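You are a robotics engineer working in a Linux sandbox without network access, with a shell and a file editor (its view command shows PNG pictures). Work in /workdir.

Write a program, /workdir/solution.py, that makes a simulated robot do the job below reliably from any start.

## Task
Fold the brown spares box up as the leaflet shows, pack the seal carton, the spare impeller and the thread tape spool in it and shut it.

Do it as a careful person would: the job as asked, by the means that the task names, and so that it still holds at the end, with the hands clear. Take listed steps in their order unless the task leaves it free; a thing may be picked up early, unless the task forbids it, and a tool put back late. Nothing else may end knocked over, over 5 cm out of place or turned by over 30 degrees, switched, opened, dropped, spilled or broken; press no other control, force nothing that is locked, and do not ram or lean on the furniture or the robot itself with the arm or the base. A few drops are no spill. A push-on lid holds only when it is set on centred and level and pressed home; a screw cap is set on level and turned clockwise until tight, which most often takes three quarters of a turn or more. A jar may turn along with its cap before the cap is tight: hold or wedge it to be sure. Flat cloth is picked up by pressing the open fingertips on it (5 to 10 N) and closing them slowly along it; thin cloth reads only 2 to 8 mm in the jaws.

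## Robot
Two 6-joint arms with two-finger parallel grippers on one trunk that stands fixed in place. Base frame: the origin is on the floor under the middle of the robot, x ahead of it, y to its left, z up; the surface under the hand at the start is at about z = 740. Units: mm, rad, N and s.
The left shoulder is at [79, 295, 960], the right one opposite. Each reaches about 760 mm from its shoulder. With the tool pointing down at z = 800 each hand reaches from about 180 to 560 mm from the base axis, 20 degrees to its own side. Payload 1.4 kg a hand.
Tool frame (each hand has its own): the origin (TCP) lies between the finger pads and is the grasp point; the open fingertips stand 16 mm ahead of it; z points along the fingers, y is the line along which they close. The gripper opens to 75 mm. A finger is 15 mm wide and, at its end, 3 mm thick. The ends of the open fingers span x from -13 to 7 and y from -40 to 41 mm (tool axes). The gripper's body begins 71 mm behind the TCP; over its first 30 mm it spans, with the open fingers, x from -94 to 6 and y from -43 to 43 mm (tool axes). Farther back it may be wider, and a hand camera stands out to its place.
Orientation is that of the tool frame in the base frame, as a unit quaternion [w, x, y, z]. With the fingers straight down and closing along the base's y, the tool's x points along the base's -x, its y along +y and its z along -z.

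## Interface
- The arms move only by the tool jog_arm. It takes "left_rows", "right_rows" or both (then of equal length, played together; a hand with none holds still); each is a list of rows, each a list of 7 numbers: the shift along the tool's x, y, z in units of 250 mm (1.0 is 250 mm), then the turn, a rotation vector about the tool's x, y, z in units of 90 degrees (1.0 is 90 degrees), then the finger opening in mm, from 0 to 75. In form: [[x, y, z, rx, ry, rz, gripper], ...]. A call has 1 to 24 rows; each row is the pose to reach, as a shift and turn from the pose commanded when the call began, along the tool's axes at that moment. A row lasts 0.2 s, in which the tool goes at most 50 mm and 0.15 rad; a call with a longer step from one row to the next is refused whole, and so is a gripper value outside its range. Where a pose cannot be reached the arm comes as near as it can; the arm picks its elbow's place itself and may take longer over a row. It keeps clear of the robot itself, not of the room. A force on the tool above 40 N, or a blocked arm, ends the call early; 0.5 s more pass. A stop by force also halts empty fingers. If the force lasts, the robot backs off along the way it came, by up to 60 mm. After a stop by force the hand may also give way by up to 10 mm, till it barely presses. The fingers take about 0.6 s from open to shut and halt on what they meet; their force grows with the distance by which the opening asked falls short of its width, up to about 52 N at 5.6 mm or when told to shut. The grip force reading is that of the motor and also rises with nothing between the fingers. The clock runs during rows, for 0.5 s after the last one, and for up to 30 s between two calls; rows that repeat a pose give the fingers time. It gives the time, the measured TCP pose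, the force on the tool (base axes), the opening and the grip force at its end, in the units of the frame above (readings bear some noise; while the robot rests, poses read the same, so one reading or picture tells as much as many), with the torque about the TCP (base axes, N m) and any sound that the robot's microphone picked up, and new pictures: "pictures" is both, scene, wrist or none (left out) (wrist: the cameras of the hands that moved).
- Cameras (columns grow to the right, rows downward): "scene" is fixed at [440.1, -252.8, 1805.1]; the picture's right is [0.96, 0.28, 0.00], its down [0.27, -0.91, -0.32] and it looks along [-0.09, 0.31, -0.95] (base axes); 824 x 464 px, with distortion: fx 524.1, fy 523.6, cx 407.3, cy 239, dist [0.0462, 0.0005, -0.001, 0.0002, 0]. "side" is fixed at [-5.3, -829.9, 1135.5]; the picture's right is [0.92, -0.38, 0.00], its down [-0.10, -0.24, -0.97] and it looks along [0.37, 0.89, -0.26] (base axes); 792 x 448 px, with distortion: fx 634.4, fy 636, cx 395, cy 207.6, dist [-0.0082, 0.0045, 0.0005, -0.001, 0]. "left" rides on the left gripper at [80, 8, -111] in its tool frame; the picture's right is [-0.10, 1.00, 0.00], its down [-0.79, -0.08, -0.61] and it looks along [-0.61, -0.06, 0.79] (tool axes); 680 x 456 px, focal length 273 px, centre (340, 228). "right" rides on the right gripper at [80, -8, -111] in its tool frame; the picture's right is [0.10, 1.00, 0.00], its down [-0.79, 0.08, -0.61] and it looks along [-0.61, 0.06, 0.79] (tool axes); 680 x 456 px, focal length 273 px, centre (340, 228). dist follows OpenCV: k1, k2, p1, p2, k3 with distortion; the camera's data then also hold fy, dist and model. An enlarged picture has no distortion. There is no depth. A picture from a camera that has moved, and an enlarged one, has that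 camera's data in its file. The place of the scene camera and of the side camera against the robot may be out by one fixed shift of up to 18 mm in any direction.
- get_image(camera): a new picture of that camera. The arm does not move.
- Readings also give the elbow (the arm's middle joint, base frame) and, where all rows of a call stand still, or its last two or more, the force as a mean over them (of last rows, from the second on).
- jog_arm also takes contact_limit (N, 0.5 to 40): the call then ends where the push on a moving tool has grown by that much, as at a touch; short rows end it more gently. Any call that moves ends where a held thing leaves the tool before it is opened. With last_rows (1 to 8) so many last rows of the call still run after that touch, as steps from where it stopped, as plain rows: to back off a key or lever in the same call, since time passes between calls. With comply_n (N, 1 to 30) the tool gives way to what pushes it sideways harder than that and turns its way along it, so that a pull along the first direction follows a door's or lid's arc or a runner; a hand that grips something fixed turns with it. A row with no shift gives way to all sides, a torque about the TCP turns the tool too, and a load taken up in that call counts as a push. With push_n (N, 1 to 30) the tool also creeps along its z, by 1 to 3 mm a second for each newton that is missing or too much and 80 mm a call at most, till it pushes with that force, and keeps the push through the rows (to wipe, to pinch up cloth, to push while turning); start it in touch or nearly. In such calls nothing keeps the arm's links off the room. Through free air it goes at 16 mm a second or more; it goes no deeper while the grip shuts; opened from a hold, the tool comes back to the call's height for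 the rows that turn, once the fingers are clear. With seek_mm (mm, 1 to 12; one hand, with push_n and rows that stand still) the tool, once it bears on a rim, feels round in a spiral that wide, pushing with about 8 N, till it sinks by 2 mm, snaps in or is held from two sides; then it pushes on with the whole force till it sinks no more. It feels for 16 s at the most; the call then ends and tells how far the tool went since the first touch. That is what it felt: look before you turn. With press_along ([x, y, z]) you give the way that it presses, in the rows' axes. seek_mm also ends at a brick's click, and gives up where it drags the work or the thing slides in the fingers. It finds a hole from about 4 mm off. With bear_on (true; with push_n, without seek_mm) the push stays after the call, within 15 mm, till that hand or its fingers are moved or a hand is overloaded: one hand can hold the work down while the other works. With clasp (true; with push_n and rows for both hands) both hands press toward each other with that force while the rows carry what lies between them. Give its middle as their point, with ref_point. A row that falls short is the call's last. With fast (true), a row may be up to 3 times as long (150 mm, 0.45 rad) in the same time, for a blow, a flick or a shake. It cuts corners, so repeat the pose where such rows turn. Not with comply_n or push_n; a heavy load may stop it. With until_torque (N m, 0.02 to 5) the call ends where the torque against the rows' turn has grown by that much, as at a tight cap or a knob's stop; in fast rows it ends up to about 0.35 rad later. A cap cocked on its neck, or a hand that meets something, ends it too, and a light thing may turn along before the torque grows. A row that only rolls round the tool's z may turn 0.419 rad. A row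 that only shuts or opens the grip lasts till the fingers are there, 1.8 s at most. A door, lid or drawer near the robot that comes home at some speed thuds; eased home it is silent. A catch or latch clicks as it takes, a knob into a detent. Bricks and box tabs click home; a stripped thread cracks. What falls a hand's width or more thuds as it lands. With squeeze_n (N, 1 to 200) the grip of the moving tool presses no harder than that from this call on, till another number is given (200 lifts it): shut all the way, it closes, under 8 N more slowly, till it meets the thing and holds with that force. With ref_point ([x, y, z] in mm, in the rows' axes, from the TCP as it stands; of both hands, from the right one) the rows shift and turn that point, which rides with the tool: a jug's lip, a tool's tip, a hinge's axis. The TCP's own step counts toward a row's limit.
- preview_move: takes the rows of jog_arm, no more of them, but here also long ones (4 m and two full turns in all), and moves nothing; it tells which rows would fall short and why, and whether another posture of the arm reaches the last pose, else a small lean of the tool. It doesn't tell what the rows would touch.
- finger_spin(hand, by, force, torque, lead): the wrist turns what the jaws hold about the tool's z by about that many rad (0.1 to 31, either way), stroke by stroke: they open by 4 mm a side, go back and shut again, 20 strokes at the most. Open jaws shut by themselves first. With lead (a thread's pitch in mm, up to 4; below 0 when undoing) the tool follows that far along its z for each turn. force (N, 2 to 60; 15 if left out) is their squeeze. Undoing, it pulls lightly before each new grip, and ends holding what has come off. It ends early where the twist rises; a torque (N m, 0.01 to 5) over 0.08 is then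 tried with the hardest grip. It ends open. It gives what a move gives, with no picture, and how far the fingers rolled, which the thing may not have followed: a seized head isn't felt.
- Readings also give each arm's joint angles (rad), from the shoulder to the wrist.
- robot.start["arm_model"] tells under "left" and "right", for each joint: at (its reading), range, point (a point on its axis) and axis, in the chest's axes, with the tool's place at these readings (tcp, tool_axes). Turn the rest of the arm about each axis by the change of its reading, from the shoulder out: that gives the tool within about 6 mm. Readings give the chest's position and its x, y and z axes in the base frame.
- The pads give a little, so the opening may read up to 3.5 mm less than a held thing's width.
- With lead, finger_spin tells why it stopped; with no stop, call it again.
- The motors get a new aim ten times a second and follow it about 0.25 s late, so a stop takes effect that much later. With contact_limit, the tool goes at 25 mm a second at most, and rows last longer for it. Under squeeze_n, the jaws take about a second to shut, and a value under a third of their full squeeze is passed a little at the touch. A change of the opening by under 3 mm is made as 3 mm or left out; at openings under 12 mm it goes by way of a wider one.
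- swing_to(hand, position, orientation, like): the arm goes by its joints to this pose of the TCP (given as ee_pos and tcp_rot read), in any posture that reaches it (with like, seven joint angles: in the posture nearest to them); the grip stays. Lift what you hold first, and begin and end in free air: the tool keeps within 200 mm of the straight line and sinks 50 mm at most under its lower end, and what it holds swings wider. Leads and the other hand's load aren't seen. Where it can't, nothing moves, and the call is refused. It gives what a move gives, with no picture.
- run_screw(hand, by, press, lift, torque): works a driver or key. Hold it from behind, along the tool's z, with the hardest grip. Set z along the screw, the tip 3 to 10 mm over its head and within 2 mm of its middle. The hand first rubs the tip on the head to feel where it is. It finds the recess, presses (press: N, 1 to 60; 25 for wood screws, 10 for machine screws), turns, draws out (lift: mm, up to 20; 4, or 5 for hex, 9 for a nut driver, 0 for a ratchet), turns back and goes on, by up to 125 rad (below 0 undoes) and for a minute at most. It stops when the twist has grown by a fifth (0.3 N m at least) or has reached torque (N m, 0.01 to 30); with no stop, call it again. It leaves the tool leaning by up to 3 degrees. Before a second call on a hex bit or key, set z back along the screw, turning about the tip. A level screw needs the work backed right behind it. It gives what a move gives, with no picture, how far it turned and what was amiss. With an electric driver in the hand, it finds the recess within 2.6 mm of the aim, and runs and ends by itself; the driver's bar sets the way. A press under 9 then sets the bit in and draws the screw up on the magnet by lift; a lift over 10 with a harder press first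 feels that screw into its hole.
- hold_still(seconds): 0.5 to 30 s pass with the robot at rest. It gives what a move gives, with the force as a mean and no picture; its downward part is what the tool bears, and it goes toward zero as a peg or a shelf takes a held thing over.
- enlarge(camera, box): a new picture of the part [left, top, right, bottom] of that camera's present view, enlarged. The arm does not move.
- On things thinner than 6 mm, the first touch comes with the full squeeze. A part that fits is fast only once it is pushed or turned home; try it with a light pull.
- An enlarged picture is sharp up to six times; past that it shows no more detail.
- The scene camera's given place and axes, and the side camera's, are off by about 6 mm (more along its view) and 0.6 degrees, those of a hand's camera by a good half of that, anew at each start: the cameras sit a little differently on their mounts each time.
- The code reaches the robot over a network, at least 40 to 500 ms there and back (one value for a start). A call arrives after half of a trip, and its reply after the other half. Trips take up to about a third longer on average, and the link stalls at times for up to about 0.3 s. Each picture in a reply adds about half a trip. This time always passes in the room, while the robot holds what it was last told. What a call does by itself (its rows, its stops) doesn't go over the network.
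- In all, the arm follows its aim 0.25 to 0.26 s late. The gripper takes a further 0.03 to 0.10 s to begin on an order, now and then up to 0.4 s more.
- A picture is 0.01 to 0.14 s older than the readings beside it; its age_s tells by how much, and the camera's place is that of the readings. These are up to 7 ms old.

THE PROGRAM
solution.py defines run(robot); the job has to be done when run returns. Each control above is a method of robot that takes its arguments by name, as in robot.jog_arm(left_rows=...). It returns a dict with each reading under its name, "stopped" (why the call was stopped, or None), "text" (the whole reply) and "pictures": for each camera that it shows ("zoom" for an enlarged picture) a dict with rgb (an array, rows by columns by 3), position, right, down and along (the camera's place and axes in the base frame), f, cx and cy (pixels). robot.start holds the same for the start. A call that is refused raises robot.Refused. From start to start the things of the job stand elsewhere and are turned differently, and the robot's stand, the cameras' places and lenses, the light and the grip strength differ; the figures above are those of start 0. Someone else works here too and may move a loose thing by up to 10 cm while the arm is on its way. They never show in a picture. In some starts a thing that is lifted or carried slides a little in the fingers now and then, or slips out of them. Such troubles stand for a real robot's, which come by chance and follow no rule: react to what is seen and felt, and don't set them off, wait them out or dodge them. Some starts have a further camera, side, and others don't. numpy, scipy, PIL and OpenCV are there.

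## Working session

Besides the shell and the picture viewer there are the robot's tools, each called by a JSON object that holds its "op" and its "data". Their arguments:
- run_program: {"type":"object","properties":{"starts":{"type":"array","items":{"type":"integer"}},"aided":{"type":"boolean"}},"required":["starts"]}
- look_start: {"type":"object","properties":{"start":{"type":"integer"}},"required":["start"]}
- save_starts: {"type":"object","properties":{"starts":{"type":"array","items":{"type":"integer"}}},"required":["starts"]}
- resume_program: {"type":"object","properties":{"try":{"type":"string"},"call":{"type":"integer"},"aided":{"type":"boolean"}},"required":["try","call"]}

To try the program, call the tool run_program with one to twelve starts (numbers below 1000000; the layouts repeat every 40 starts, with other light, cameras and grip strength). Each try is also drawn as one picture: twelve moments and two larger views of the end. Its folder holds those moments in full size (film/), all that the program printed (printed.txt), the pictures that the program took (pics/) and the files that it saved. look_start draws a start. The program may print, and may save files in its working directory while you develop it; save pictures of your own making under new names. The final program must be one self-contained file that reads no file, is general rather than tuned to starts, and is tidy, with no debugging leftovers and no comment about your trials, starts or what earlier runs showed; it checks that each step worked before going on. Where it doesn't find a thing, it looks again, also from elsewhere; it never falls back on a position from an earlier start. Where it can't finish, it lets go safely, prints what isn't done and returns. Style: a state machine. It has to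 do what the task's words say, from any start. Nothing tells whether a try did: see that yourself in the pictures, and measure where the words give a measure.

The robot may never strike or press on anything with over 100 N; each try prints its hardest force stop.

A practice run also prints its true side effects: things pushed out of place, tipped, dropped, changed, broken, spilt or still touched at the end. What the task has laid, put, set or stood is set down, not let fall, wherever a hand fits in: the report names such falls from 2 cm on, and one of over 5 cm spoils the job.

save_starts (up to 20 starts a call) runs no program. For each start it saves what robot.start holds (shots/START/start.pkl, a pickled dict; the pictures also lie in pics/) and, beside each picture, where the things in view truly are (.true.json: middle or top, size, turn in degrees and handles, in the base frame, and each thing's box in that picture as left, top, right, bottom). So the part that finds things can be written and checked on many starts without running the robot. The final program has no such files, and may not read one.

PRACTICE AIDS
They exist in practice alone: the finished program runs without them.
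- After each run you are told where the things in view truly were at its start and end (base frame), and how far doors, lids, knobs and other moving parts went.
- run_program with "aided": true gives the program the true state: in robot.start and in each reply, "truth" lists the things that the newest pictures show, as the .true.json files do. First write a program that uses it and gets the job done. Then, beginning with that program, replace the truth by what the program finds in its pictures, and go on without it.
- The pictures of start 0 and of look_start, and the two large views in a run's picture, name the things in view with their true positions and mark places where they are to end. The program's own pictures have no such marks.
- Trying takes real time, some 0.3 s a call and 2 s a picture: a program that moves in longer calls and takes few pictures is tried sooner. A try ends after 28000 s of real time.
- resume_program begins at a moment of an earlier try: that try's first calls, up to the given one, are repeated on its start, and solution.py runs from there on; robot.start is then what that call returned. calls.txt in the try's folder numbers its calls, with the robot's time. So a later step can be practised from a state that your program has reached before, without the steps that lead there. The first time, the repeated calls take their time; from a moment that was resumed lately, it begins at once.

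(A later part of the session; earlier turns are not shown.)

```bash
cd /workdir; ls; wc -l core.py sv.py job.py jd.py dev.py dry.py
```

```text
__pycache__
a.log
b.log
boxm.py
cal1.py
cal2.py
cal3.py
core.py
core_v1.py
core_v2.py
dev.py
dry.py
exp_ears.py
fold.py
fr.py
geo.py
gp.py
jd.py
job.py
job_v1.py
job_v2.py
kin.py
lib0.py
lib1.py
lib2.py
m.png
mont.py
pics
reach.py
rect.py
relook.py
runs
scan.py
scan2.py
scan3.py
shots
solution.py
start0
state
summ.py
sv.py
sv_v2.py
t1.py
t2.py
t3.py
t4.py
t5.py
t6.py
t7.py
t8.py
t9.py
t_clr.py
t_ekf.py
t_look.py
t_meet.py
t_meet2.py
t_meet3.py
t_parts.py
tips.py
top.py
top2.py
vis.py
   814 core.py
   233 sv.py
  1202 job.py
    43 jd.py
    79 dev.py
    62 dry.py
  2433 total
```

```bash
cd /workdir
cat core.py
```

```text
import re
from contextlib import suppress
from itertools import product

import cv2
import numpy as np
from scipy.ndimage import map_coordinates
from scipy.spatial import cKDTree
from scipy.spatial.transform import Rotation

HANDS = ('left', 'right')
BENCH = 740.0
X, Y, Z = np.eye(3)
rad, deg = np.radians, np.degrees


class Trouble(Exception):
    """A step did not go as planned."""


# ---------------------------------------------------------------- geometry

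def unit(v):
    return np.asarray(v, float) / np.linalg.norm(v)


def turn(axis, angle):
    """Rotation about a unit axis by an angle in radians."""
    x, y, z = axis
    c, s = np.cos(angle), np.sin(angle)
    k = 1 - c
    return np.array([[c + x * x * k, x * y * k - z * s, x * z * k + y * s],
                     [y * x * k + z * s, c + y * y * k, y * z * k - x * s],
                     [z * x * k - y * s, z * y * k + x * s, c + z * z * k]])


def exp_rot(v):
    angle = np.linalg.norm(v)
    return turn(v / angle, angle) if angle > 1e-12 else np.eye(3)


def log_rot(R):
    return cv2.Rodrigues(R)[0].ravel() if np.trace(R) < 2.999 else np.array(
        [R[2, 1] - R[1, 2], R[0, 2] - R[2, 0], R[1, 0] - R[0, 1]]) / 2


def from_quat(q):
    return Rotation.from_quat([*q[1:], q[0]]).as_matrix()


def upright(camera_side, lean=0.0):
    """Fingers down, the hand camera toward camera_side, the hand leaning that way by lean degrees."""
    x = unit(camera_side)
    return turn(np.cross(Z, x), rad(lean)) @ np.array([x, np.cross(x, Z), -Z]).T


def fill(outline, step):
    """Points that cover a polygon and its edges."""
    P = np.array(outline, 'f4')
    grid = np.mgrid[P[:, 0].min():P[:, 0].max():step, P[:, 1].min():P[:, 1].max():step].reshape(2, -1).T
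    inside = [p for p in grid if cv2.pointPolygonTest(P, (float(p[0]), float(p[1])), False) > 0]
    rim = [a + (b - a) * t for a, b in zip(P, np.roll(P, -1, 0))
           for t in np.linspace(0, 1, int(np.linalg.norm(b - a) / step) + 2)[1:]]
    return np.array(inside + rim, float)


def shell(low, high, step=10):
    """Points on the faces of a cuboid."""
    axes = [np.linspace(a, b, int((b - a) / step) + 2) for a, b in zip(low, high)]
    grid = np.stack(np.meshgrid(*axes), -1).reshape(-1, 3)
    return grid[((grid == low) | (grid == high)).any(1)]


def outline_of(points, step=None):
    """The points that stand out when seen from above; with a step, the outermost one of each strip."""
    if step is None:
        return points[cv2.convexHull(points[:, :2].astype('f4'), returnPoints=False).ravel()]
    strips = [(points[points[:, 1 - k] // step == strip], k) for k in (0, 1) for strip in np.unique(points[:, 1 - k] // step)]
    return np.array([strip[end(strip[:, k])] for strip, k in strips for end in (np.argmin, np.argmax)])


# ---------------------------------------------------------------- the box
# Box frame: u to the right, v toward the lid, w up from the bench under the middle of the base.

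def both_halves(half):
    return half + [(-u, v) for u, v in half[::-1]]


def flipped(outline, su, sv=1):
    return [(su * u, sv * v) for u, v in outline]


SIDE = [(86.5, -63), (141.2, -63), (141.2, 63), (86.5, 63)]
EAR = [(89.5, 63), (139, 63), (139, 103), (129, 122.5), (89.5, 122.5)]
WING = [(82, 127.5), (92, 129.8), (99.2, 134.8), (110.3, 146.7), (128, 178.3), (128, 218.4), (82, 236.4)]
PANELS = {  # name: parent, a point of the crease, direction away from the crease, outline when flat
    'base': (None, None, None, both_halves([(86.5, -66.5), (86.5, 66.5)])),
    'R': ('base', (86.5, 0), (1, 0), SIDE),
    'L': ('base', (-86.5, 0), (-1, 0), flipped(SIDE, -1)),
    'RB': ('R', (115, 63), (0, 1), EAR),
    'RF': ('R', (115, -63), (0, -1), flipped(EAR, 1, -1)),
    'LB': ('L', (-115, 63), (0, 1), flipped(EAR, -1)),
    'LF': ('L', (-115, -63), (0, -1), flipped(EAR, -1, -1)),
    'F': ('base', (0, -66.5), (0, -1), both_halves([(86.5, -66.5), (86.5, -121.5)])),
    'T': ('F', (0, -121.5), (0, -1), both_halves([(84, -121.5), (82, -128.4)])),
    'I': ('T', (0, -128.4), (0, -1),
          both_halves([(82.5, -128.4), (80, -181), (66, -181), (66, -184), (29, -184), (29, -181)])),
    'B': ('base', (0, 66.5), (0, 1), both_halves([(86, 66.5), (86, 121.6)])),
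    'lid': ('B', (0, 121.6), (0, 1), both_halves([(82, 121.6), (82, 244.5)])),
    'flap': ('lid', (0, 244.5), (0, 1), both_halves([(75.8, 244.5), (64.3, 290.6)])),
    'RW': ('lid', (82, 198), (1, 0), WING),
    'LW': ('lid', (-82, 198), (-1, 0), flipped(WING, -1)),
}
NAMES = list(PANELS)
CARD = 3.0


def panel_poses(angles):
    """Rotation and shift of every panel in the box frame for crease angles in degrees."""
    poses = {'base': (np.eye(3), np.zeros(3))}
    for name in NAMES[1:]:
        parent, point, out, _ = PANELS[name]
        R = turn((out[1], -out[0], 0), rad(angles.get(name, 0)))
        point = np.array([*point, CARD / 2])
        R0, t0 = poses[parent]
        poses[name] = R0 @ R, R0 @ (point - R @ point) + t0
    return poses


def rim_samples(outline, step=5):
    """Points along an outline with their outward normals."""
    P = np.array(outline, float)
    Q = np.roll(P, -1, 0)
    sense = np.sign(np.sum(P[:, 0] * Q[:, 1] - P[:, 1] * Q[:, 0]))
    rows = []
    for a, b in zip(P, Q):
        length = np.linalg.norm(b - a)
        d = (b - a) / length
        if length > 6:
            rows += [[*(a + d * t), sense * d[1], -sense * d[0]]
                     for t in np.linspace(3, length - 3, int(length / step) + 1)]
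    return rows


def panel_map():
    """Which panel covers each millimetre of the flat blank."""
    labels = np.zeros((600, 600), 'u1')
    for i, name in enumerate(NAMES):
        cv2.fillPoly(labels, [np.round((np.array(PANELS[name][3]) + 300) * 8).astype('i4')], i + 1, shift=3)
    return labels


RIM = np.array([[i, *row] for i, name in enumerate(NAMES) for row in rim_samples(PANELS[name][3])])
FACES = {name: np.insert(fill(PANELS[name][3], 5), 2, CARD / 2, axis=1) for name in NAMES}
LABELS = panel_map()


def panel_points(angles, names=NAMES):
    return np.vstack([FACES[name] @ R.T + t for name, (R, t) in panel_poses(angles).items() if name in names])


def first_hit(poses, eye, rays):
    """Index of the first panel that each ray meets, or -1; all in the box frame."""
    depth, which = np.full(len(rays), np.inf), np.full(len(rays), -1)
    for i, (R, t) in enumerate(poses.values()):
        e, d = R.T @ (eye - t), rays @ R
        ends = np.clip((np.array([[0], [CARD]]) - e[2]) / (d[:, 2] + 1e-12), 0, 6)
        s = np.linspace(*ends, 7)
        cell = np.clip(e[:2] + s[..., None] * d[:, :2] + 300.5, 0, 599).astype(int)
        s = np.where((LABELS[cell[..., 1], cell[..., 0]] == i + 1) & (ends[0] != ends[1]), s, np.inf).min(0)
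        which[s < depth], depth = i, np.minimum(s, depth)
    return which


# ---------------------------------------------------------------- the arms

TIP = 16.0                                                    # the fingertips ahead of the TCP
STIFFNESS = np.array([80, 80, 80, 10, 10, 10.])               # N m / rad
FRICTION = np.array([4.3, 10.4, 7.9, 7.4, 7, 6.7]) * 1e-3     # rad that a moving joint trails
BACKLASH = np.array([2.5, 0.8, 0, 0, 0, 0]) * 1e-3            # rad that a link trails its motor
FLEX = np.array([1.2, 1.8, 0.8, 4, 4, 4]) * 1e-3              # rad / N m between motor and link
JOINTS = [0, 1, 3, 4, 5, 6]
LINKS = (34, 36, 30, 38)                                      # radii of the links from the wrist to the upper arm
KEPT_CLEAR = (34, 55, 54, 60)                                 # and what the robot keeps clear round them

FINGER = fill([(6, 16), (-5, 16), (-47, -27), (-67, -39), (-95, -47), (-95, -54), (6, -54)], 6)
FINGER_THICKNESS = np.interp(-FINGER[:, 1], [-16, 10, 53], [2, 7, 23])
HAND_BODY = np.vstack([
    shell([-95, -42, -85], [8, 42, -54], 14), shell([75, -22, -133], [103, 22, -103], 14),
    shell([-20, -8, -128], [75, 8, -114], 16),
    [(-43 + 30 * np.cos(a), 30 * np.sin(a), z) for a in np.arange(0, 6.2, .52) for z in range(-150, -84, 16)]])
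BALL = np.array([[np.sqrt(1 - z * z) * np.cos(2.4 * i), np.sqrt(1 - z * z) * np.sin(2.4 * i), z]
                 for i, z in enumerate(np.linspace(-.96, .96, 24))])


def other(hand):
    return HANDS[hand == 'left']


def hand_points(gap):
    """The hand's surface in the tool frame."""
    fingers = [np.c_[FINGER[:, 0], side * (gap / 2 + k * FINGER_THICKNESS), FINGER[:, 1]]
               for side in (-1, 1) for k in (0, 1)]
    return np.vstack(fingers + [HAND_BODY])


def trunk_distance(points):
    """How far points lie from the robot's trunk and its shelf."""
    x, z = points[..., 0], points[..., 2]
    return np.minimum(np.hypot(np.maximum(x - 150, 0), np.maximum(np.abs(z - 842) - 23, 0)), np.where(z < 820, x - 70, 99))


class Chain:
    """Kinematics of one arm."""

    def __init__(self, start, hand):
        model, chest = start['arm_model'][hand], np.array(start['chest position'])
        self.q0 = np.array(model['at'])[JOINTS]
        self.low, self.high = np.array(model['range'])[JOINTS].T
        self.points = np.array(model['point'])[JOINTS] + chest
        self.axes = [unit(a) for a in np.array(model['axis'])[JOINTS]]
        self.p0 = np.array(model['tcp']) + chest
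        self.R0 = Rotation.from_matrix(np.array(model['tool_axes']).T).as_matrix()
        p, _, points, axes = self.links(np.array([0, 0, 0, 0, np.pi / 2, 0]))      # the arm stretched straight up
        self.foot, self.sign = points[0], np.sign(axes[0, 2])
        self.shoulder, self.upper, self.fore = np.diff(points[:4, 2] + 1j * points[:4, 0])
        self.wrist_length = points[4, 2] - points[3, 2]
        self.hand_length = np.array([p[0] - points[5, 0], 0, p[2] + TIP - points[4, 2]])

    def links(self, q):
        """The TCP's place and orientation, and the joints' places and axes."""
        R, t, points, axes = np.eye(3), np.zeros(3), [], []
        for point, axis, angle in zip(self.points, self.axes, q - self.q0):
            points.append(R @ point + t)
            axes.append(R @ axis)
            R = R @ turn(axis, angle)
            t = points[-1] - R @ point
        return R @ self.p0 + t, R @ self.R0, np.array(points), np.array(axes)

    def tip(self, q):
        p, R = self.links(q)[:2]
        return p + TIP * R[:, 2], R

    def inverse(self, tip, R, offsets=0):
        """Joint angles that put the fingertips there, and how far they stay from their limits; takes stacks, too."""
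        x, z = R[..., 0], R[..., 2]
        wrist = tip - R @ self.hand_length - self.foot
        heading = np.arctan2(wrist[..., 1], wrist[..., 0])
        ahead = np.stack([np.cos(heading), np.sin(heading), 0 * heading], -1)
        normal = np.cross(Z, ahead)
        pitch = np.arctan2((z * ahead).sum(-1), z[..., 2]) % (2 * np.pi)
        fifth = np.cross(normal, z)
        roll = np.arctan2((x * np.cross(z, fifth)).sum(-1), (x * fifth).sum(-1))
        end = wrist[..., 2] + 1j * (wrist * ahead).sum(-1) - self.shoulder - self.wrist_length * np.exp(1j * pitch)
        upper, fore = abs(self.upper), abs(self.fore)
        cosine = (abs(end) ** 2 - upper ** 2 - fore ** 2) / (2 * upper * fore)
        elbow = np.arccos(np.clip(cosine, -1, 1)) - np.angle(self.fore / self.upper)
        lift = np.angle(end / (self.upper + self.fore * np.exp(1j * elbow)))
        side = np.arcsin(np.clip((z * normal).sum(-1), -1, 1))
        q = np.stack([self.sign * heading, lift, elbow, pitch - lift - elbow,
                      np.pi / 2 - self.sign * side, self.sign * roll], -1)
        room = np.minimum(q - offsets - self.low, self.high - q + offsets) * [1.5, 1.5, 1.5, 1.5, 1.5, 2.5]
        return q, np.minimum(room.min(-1), 2 * (0.995 - abs(cosine)))

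    def solve(self, tip, R, margin=0.0):
        q, room = self.inverse(tip, R)
        return q if room > margin else None

    def torques(self, q, force, at):
        """Joint torques of gravity, and those that make the point `at` push with `force`."""
        p, R, points, axes = self.links(q)
        centres = np.vstack([(points[1:5] + points[2:6]) / 2, p + R @ [-30, 0, -100]])
        weights = 9.81 * np.array([1.4, 1.0, .45, .4, .9])
        gravity = [0] + [-np.cross(axes[j], weights[j - 1:] @ (centres[j - 1:] - points[j]))[2] for j in range(1, 6)]
        return np.array(gravity) / 1000, np.cross(axes, at - points) @ force / 1000

    def surface(self, q, gap, radii=LINKS[:3]):
        """Points on the hand and on the links behind it."""
        p, R, points, _ = self.links(q)
        out = [hand_points(gap) @ R.T + p]
        for a, b, radius in zip(points[::-1], points[-2::-1], radii):
            out += [a + (b - a) * t + radius * BALL for t in np.linspace(0, 1, int(np.linalg.norm(b - a) / 30) + 2)]
        return np.vstack(out)


class Arm:
    """What one arm was last told and what it reads."""

    def __init__(self, start, hand):
        self.hand, self.chain = hand, Chain(start, hand)
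        self.sense = np.zeros(6)        # the way in which each joint last moved
        self.trim = np.zeros(6)         # what it was found to stay short of its command, beyond its friction
        self.load = None                # points on the part that it carries, in the tool frame
        self.read(start)
        self.rest()

    def read(self, reply):
        self.q = np.array(reply[self.hand + '_joint angles'])[JOINTS]
        self.pose = np.array(reply[self.hand + '_ee_pos']), from_quat(reply[self.hand + '_tcp_rot'])
        self.gap = reply[self.hand + '_finger_gap']
        self.squeeze = reply[self.hand + '_gripper_force']
        self.felt = np.array(reply[self.hand + '_wrist_force'])
        self.moment = np.array(reply[self.hand + '_moment'])

    def rest(self):
        """The command is about the pose that was read, as at the start and after a stop."""
        self.command, self.exact, self.grip = self.pose, False, self.gap if self.load is None else 0
        self.aim, self.force = None, np.zeros(3)

    def bend(self, q, force, at):
        """What the links turn beyond their motors, and what the motors give way to the force."""
        gravity, load = self.chain.torques(q, force, at)
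        return FLEX * (gravity - [0, 8, -5, -1, 0, 0] - load) - BACKLASH * self.sense, load / STIFFNESS


# ---------------------------------------------------------------- pictures

class View:
    """One picture with its camera's data."""

    def __init__(self, picture, camera):
        self.camera, self.rgb = camera, picture['rgb']
        axes = np.array([picture['right'], picture['down'], picture['along']], float)
        self.axes, self.place = Rotation.from_matrix(axes).as_matrix(), np.array(picture['position'], float)
        self.focal = np.array([picture['f'], picture.get('fy', picture['f'])])
        self.centre = np.array([picture['cx'], picture['cy']]) - 0.5
        self.lens = picture.get('dist')
        smooth = cv2.GaussianBlur(self.rgb.astype('f4'), (0, 0), 0.8)
        self.brown = smooth[..., 0] - smooth[..., 2]
< truncated lines 330-539 >
...    J = self.jacobian(lambda y: (self.rim_pixels(view, y, panel, points) * normals).sum(1), x, entries)[1]
            widest = widest or max(8, 3 * np.sqrt(np.percentile((J @ loose * J).sum(1), 90)))
            reach = int(min(reach, widest))
            shift, sharp = view.seek(pixels, normals, reach)
            found = sharp > max(5, .3 * np.percentile(sharp, 70))
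            noise, seen, guess = max(reach / 5, .6), shift + J @ (x - self.x), x - self.x
            for width in (4, 2, 1, 1, 1):
                weights = found / (1 + ((seen - J @ guess) / (noise * width)) ** 2) ** 2 / (6 * noise ** 2)
                guess = self.posterior(J, weights, loose) @ J.T @ (weights * seen)
            x = self.x + guess
        good = found & (np.abs(seen - J @ guess) < 2)
        view.fit = panel, pixels, good
        if good.sum() < 25 or good.mean() < .68:
            return 0
        P = self.posterior(J, weights, self.P + np.diag((self.SLACK / 12) ** 2))
        self.x, self.P = self.x + P @ J.T @ (weights * seen), (P + P.T) / 2
        return good.mean()

    def find_box(self, view, reach=(112, 112, rad(38)), steps=(14, 3)):
        """Searches a picture for the box within reach of where it was, then fits its outline."""
        (Rb, tb), (place, axes), poses = self.box(), self.camera(view), panel_poses(self.angles())
        eye, ground = Rb.T @ (place - tb), np.insert(np.moveaxis(np.mgrid[-220:221:11., -260:361:11.], 0, -1), 2, 0, -1)
        covered = (first_hit(poses, eye, ground.reshape(-1, 3) - eye) >= 0).reshape(ground.shape[:2])
        outside = ground[(cv2.dilate(covered.astype('u1'), np.ones((3, 3))) > 0) & ~covered]
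        inside = panel_points(self.angles())
        best = view.match(view.card, inside[::len(inside) // 170], outside, self.x[self.BOX], reach, steps, place, axes)
        before = self.x.copy(), self.P.copy()
        self.renew(self.BOX, best, [8, 8, rad(2.5)])
        found = self.see_box(view)
        if not found:
            self.x, self.P = before
        return found

    def explain(self, views, guesses=({},), enough=.94):
        """Takes that guess of crease angles with which the box best suits some pictures; searches for the box if need be."""
        before, best = (self.x, self.P + np.diag(self.CREEP ** 2)), (0, self.x, self.P)
        for search, guess in product((False, True), guesses):
            if best[0] > (.86 if search else enough):
                break
            self.x, self.P = before[0].copy(), before[1].copy()
            self.expect(**guess)
            found = np.mean([self.find_box(view) if search and view is views[0] else self.see_box(view) for view in views])
            if found > best[0] + .02:
                best = found, self.x, self.P
        _, self.x, self.P = best
        return best[0]


# ---------------------------------------------------------------- moving and looking

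class Rig:
    """Both arms, moved in true coordinates, and the cameras."""

    REST = {'left': (np.array([250, 450, 960.]), upright(-X)), 'right': (np.array([250, -480, 960.]), upright(-X))}
    PART_SQUEEZE = 20

    def __init__(self, robot):
        self.robot, self.belief = robot, Belief()
        self.arms = {hand: Arm(robot.start, hand) for hand in HANDS}
        self.reply = robot.start
        self.obstacles, self.clicks, self.last_moved = {}, 0, HANDS[0]

    def take(self, reply):
        self.reply = reply
        self.clicks += reply['text'].partition('heard:')[2].count('click')
        for arm in self.arms.values():
            arm.read(reply)

    def joints(self, hand):
        """The true joint angles."""
        arm = self.arms[hand]
        return arm.q + self.belief.offsets(hand) + arm.bend(arm.q, arm.force, arm.pose[0])[0]

    def tip(self, hand):
        return self.arms[hand].chain.tip(self.joints(hand))

    def aim(self, hand):
        """The true joint angles that the arm was last sent to."""
        arm = self.arms[hand]
        return self.joints(hand) if arm.aim is None else arm.aim + self.belief.offsets(hand)

    def view(self, picture, camera):
        view = View(picture, camera)
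        if camera in HANDS:
            arm = self.arms[camera]
            view.chain, view.q = arm.chain, self.joints(camera) - self.belief.offsets(camera)
            view.mount, view.mount_axes = arm.pose[1].T @ (view.place - arm.pose[0]), view.axes @ arm.pose[1]
            eye = view.mount + self.belief.x[Belief.MOUNT[camera]][:3], view.mount_axes
            finger = np.array([(6, 0, 16), (6, 3, 16), (-5, 0, 16), (-47, 0, -27), (-95, 0, -47), (8, 11, -15),
                               (9, 26, -53), (9, 0, -58), (-95, 26, -54), (9, 24, -66)]) + arm.gap / 2 * Y
            for points in (finger, finger * [1, -1, 1], shell([-95, -45, -100], [10, 45, -54], 200)):
                view.hide_hull(points, *eye)
            if arm.load is not None:
                view.hide_hull(arm.load, *eye)
        for hand, arm in self.arms.items():
            if hand != camera:
                view.hide(arm.chain.surface(self.joints(hand), arm.gap, LINKS), *self.belief.camera(view), 14)
        return view

    def glance(self, hand):
        """A picture from a hand's camera."""
        view = self.view(self.robot.get_image(camera=hand)['pictures'][hand], hand)
        if self.arms[hand].gap > 74:
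            self.belief.see_fingers(view)
        self.belief.renew(Belief.PLAY[hand], 0, [.002, .003, .003, .004, .004, .004])
        return view

    def overview(self):
        return self.view(self.robot.get_image(camera='scene')['pictures']['scene'], 'scene')

    def row(self, hand, q, grip, force, at):
        """The command that brings the links to q while the point `at` pushes with `force`."""
        arm = self.arms[hand]
        aim = q - self.belief.offsets(hand)
        if arm.aim is not None:
            arm.sense = np.clip(arm.sense + (aim - arm.aim) / .003, -1, 1)
        arm.aim, arm.force, arm.grip = aim, force, grip
        beyond, give = arm.bend(q, force, at)
        return (*arm.chain.links(aim - beyond + give + FRICTION * arm.sense + arm.trim)[:2], grip)

    def line(self, hand, tip=None, R=None, grip=None, force=None, step=20, rows=1, point=(0, 0, 0)):
        """Rows along a straight line; what is left out stays. `point` is the one that pushes, from the tips in the tool's axes."""
        arm, q = self.arms[hand], self.aim(hand)
        (tip0, R0), grip0, force0 = arm.chain.tip(q), arm.grip, arm.force
        shift = np.zeros(3) if tip is None else tip - tip0
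        spin = np.zeros(3) if R is None else log_rot(R @ R0.T)
        more = np.zeros(3) if force is None else force - force0
        wider = 0 if grip is None else grip - grip0
        count = int(np.ceil(max(rows, np.linalg.norm(shift) / step, np.linalg.norm(spin) / .09, np.linalg.norm(more) / 4)))
        out = []
        for s in np.arange(1, count + 1) / count:
            t, Rs = tip0 + s * shift, exp_rot(s * spin) @ R0
            q = arm.chain.solve(t, Rs)
            if q is None:
                raise Trouble(f'the {hand} hand cannot reach {t.round()}')
            out.append(self.row(hand, q, grip0 + s * wider, force0 + s * more, t + Rs @ point))
        return out

    def play(self, hand, rows, **options):
        """Sends rows to an arm, in steps and calls that are not too long."""
        arm, steps, self.last_moved = self.arms[hand], [], hand
        for (p0, R0, *_), (p, R, grip) in zip([arm.command] + rows, rows):
            spin = log_rot(R @ R0.T)
            count = int(max(np.linalg.norm(p - p0) / 45, np.linalg.norm(spin) / .135)) + 1
            steps += [(p0 + s * (p - p0), exp_rot(s * spin) @ R0, grip) for s in np.arange(1, count + 1) / count]
        while steps:
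            (p0, R0), part = arm.command, steps[:24]
            self.take(self.robot.jog_arm(**options, **{hand + '_rows': [
                [*map(float, R0.T @ (p - p0) / 250), *map(float, log_rot(R0.T @ R) / rad(90)), float(np.clip(grip, 0, 75))]
                for p, R, grip in part]}))
            arm.command, steps = part[-1][:2], steps[24:]
            stop = self.reply['stopped'] or ('out of reach' if 'out of reach' in self.reply['text'] else '')
            if not stop:
                continue
            second = self.arms[other(hand)]     # a stop sets the commands of both arms to their poses
            wanted, arm.command, second.command = second.command, arm.pose, second.pose
            arm.exact = second.exact = False
            if 'left the tool' not in stop:     # which is also said of card that shifts between the fingers
                arm.rest()
                second.rest()
                raise Trouble(f'a move was stopped: {stop}')
            if second.force.any():
                self.play(second.hand, [(*wanted, second.grip)] * 2)
            row = re.search(r'row (\d+)', stop)
            steps = part[min(int(row.group(1)) if row else 24, len(part) - 1):] + steps

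    def move(self, hand, *legs, **options):
        """Plays straight legs, each a dict of line()'s arguments."""
        self.play(hand, [row for leg in legs for row in self.line(hand, **leg)], **options)

    def make_exact(self, hand):
        """Rows count from the last command, which a stop leaves in doubt; a swing on the spot sets it anew."""
        arm = self.arms[hand]
        place, R = arm.command
        with suppress(self.robot.Refused):
            self.take(self.robot.swing_to(hand=hand, position=place.tolist(), like=self.reply[hand + '_joint angles'],
                                          orientation=np.roll(Rotation.from_matrix(R).as_quat(), 1).tolist()))
            arm.exact = not self.reply['stopped']

    def settle(self, hand, tolerance=1.0):
        """Makes up for the joints' friction until a hand in free air is where it was sent."""
        arm, q = self.arms[hand], self.aim(hand)
        tip, _ = arm.chain.tip(q)
        _, _, points, axes = arm.chain.links(q)
        levers = np.linalg.norm(np.cross(axes, tip - points), axis=1)
        for _ in range(6):
            if np.linalg.norm(self.tip(hand)[0] - tip) < tolerance:
                break
            error = q - self.joints(hand)
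            error[np.abs(error) * levers < .35 * tolerance] = 0
            sense = np.where(error, np.sign(error), arm.sense)
            arm.trim = np.clip(arm.trim + error - .15 * FRICTION * (sense - arm.sense), -.025, .025)
            arm.sense = sense
            self.play(hand, [self.row(hand, q, arm.grip, arm.force, tip)] * 2)

    def surroundings(self, hand):
        """Trees of all that a hand has to keep clear of: the things, and the other arm."""
        arm, (R, t) = self.arms[other(hand)], self.belief.box()
        return (cKDTree(np.vstack([panel_points(self.belief.angles()) @ R.T + t, *self.obstacles.values()])),
                cKDTree(arm.chain.surface(self.aim(other(hand)), arm.gap, KEPT_CLEAR)))

    def clearance(self, hand, q, gap, trees, bench=True):
        arm = self.arms[hand]
        points, wider = (arm.chain.surface(q, gap, radii) for radii in (LINKS[:3], KEPT_CLEAR))
        if arm.load is not None:
            p, R = arm.chain.links(q)[:2]
            points = np.vstack([points, arm.load @ R.T + p])
        room = [tree.query(p, distance_upper_bound=40)[0].min() for tree, p in zip(trees, (points, wider))]
        return min(*room, trunk_distance(points).min(), points[:, 2].min() - BENCH if bench else 40, 40)

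    def travel(self, hand, tip, R, grip):
        """Takes a hand through free air to a pose."""
        arm = self.arms[hand]
        if not arm.exact:
            self.make_exact(hand)
        start, goal = self.aim(hand), arm.chain.solve(tip, R)
        if goal is None:
            raise Trouble(f'the {hand} hand cannot reach {tip.round()}')
        trees, gap, arm.trim = self.surroundings(hand), max(grip, arm.gap), np.zeros(6)
        ends = [(arm.chain.tip(q)[0], self.clearance(hand, q, gap, trees)) for q in (start, goal)]

        def steps(a, b, size):
            return np.linspace(a, b, int(np.abs(b - a).max() / size) + 2)[1:]

        def free(a, b, margin):
            for q in steps(a, b, .05):
                here = arm.chain.tip(q)[0]
                wanted = min([margin] + [room - 2 + margin / 150 * np.linalg.norm(here - end) for end, room in ends])
                if self.clearance(hand, q, gap, trees) < wanted:
                    return False
            return True

        def raised(q, by):
            t, Rq = arm.chain.tip(q)
            for way in (Z, unit(Z - Rq[:, 2]), -Rq[:, 2]):
                up = arm.chain.solve(t + by * way, Rq)
                if up is not None:
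                    return up
            return q - by / 400 * np.array([0, 1, 0, 0, 0, 0])

        routes = [[]] + [[raised(start, a), raised(goal, b)] for a, b in ((40, 40), (90, 40), (40, 90), (100, 100), (170, 170))]
        random = np.random.default_rng(0)
        routes += [[r[0], raised((r[0] + r[1]) / 2, 60) + random.normal(0, .25, 6), r[1]] for r in routes[1:] * 8]
        for margin, via in [(25, via) for via in routes[:14]] + [(margin, via) for margin in (16, 9) for via in routes]:
            route = [start] + [np.clip(q, arm.chain.low + .03, arm.chain.high - .03) for q in via] + [goal]
            if all(free(a, b, margin) for a, b in zip(route, route[1:])):
                path = [q for a, b in zip(route, route[1:]) for q in steps(a, b, .055)]
                return self.play(hand, [self.row(hand, q, grip, np.zeros(3), tip) for q in path + [goal]],
                                 squeeze_n=200 if arm.load is None else self.PART_SQUEEZE)
        raise Trouble(f'the {hand} hand finds no free way to {tip.round()}')

    def park(self, hand):
        tip, R = self.REST[hand]
        if np.linalg.norm(self.tip(hand)[0] - tip) > 40:
            self.travel(hand, tip, R, 75)

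    def dwell(self, seconds):
        self.take(self.robot.hold_still(seconds=seconds))

    def back_off(self, hand):
        """Sets down what a hand carries, lets go and draws the fingers out."""
        arm = self.arms[hand]
        if arm.load is not None and arm.gap > 15:
            with suppress(Trouble):
                self.move(hand, dict(tip=self.tip(hand)[0] * [1, 1, 0] + (BENCH + 5) * Z, step=5), contact_limit=8)
        arm.load, arm.aim = None, None
        tip, R = self.tip(hand)
        if tip[2] > BENCH + 200:
            return
        with suppress(Trouble):
            self.move(hand, dict(force=0 * Z, rows=2), dict(grip=min(arm.gap + (26 if arm.gap < 36 else 10), 75), rows=4), squeeze_n=200)
        away = unit((tip - self.tip(other(hand))[0]) * [1, 1, 0])
        for aside, way in product((0, .4, 1), (-R[:, 2], unit(Z - R[:, 2]), Z)):
            if arm.chain.solve(tip + 60 * (way + aside * away), R) is not None:
                with suppress(Trouble):
                    return self.move(hand, dict(tip=tip + 60 * (way + aside * away), step=8))
```

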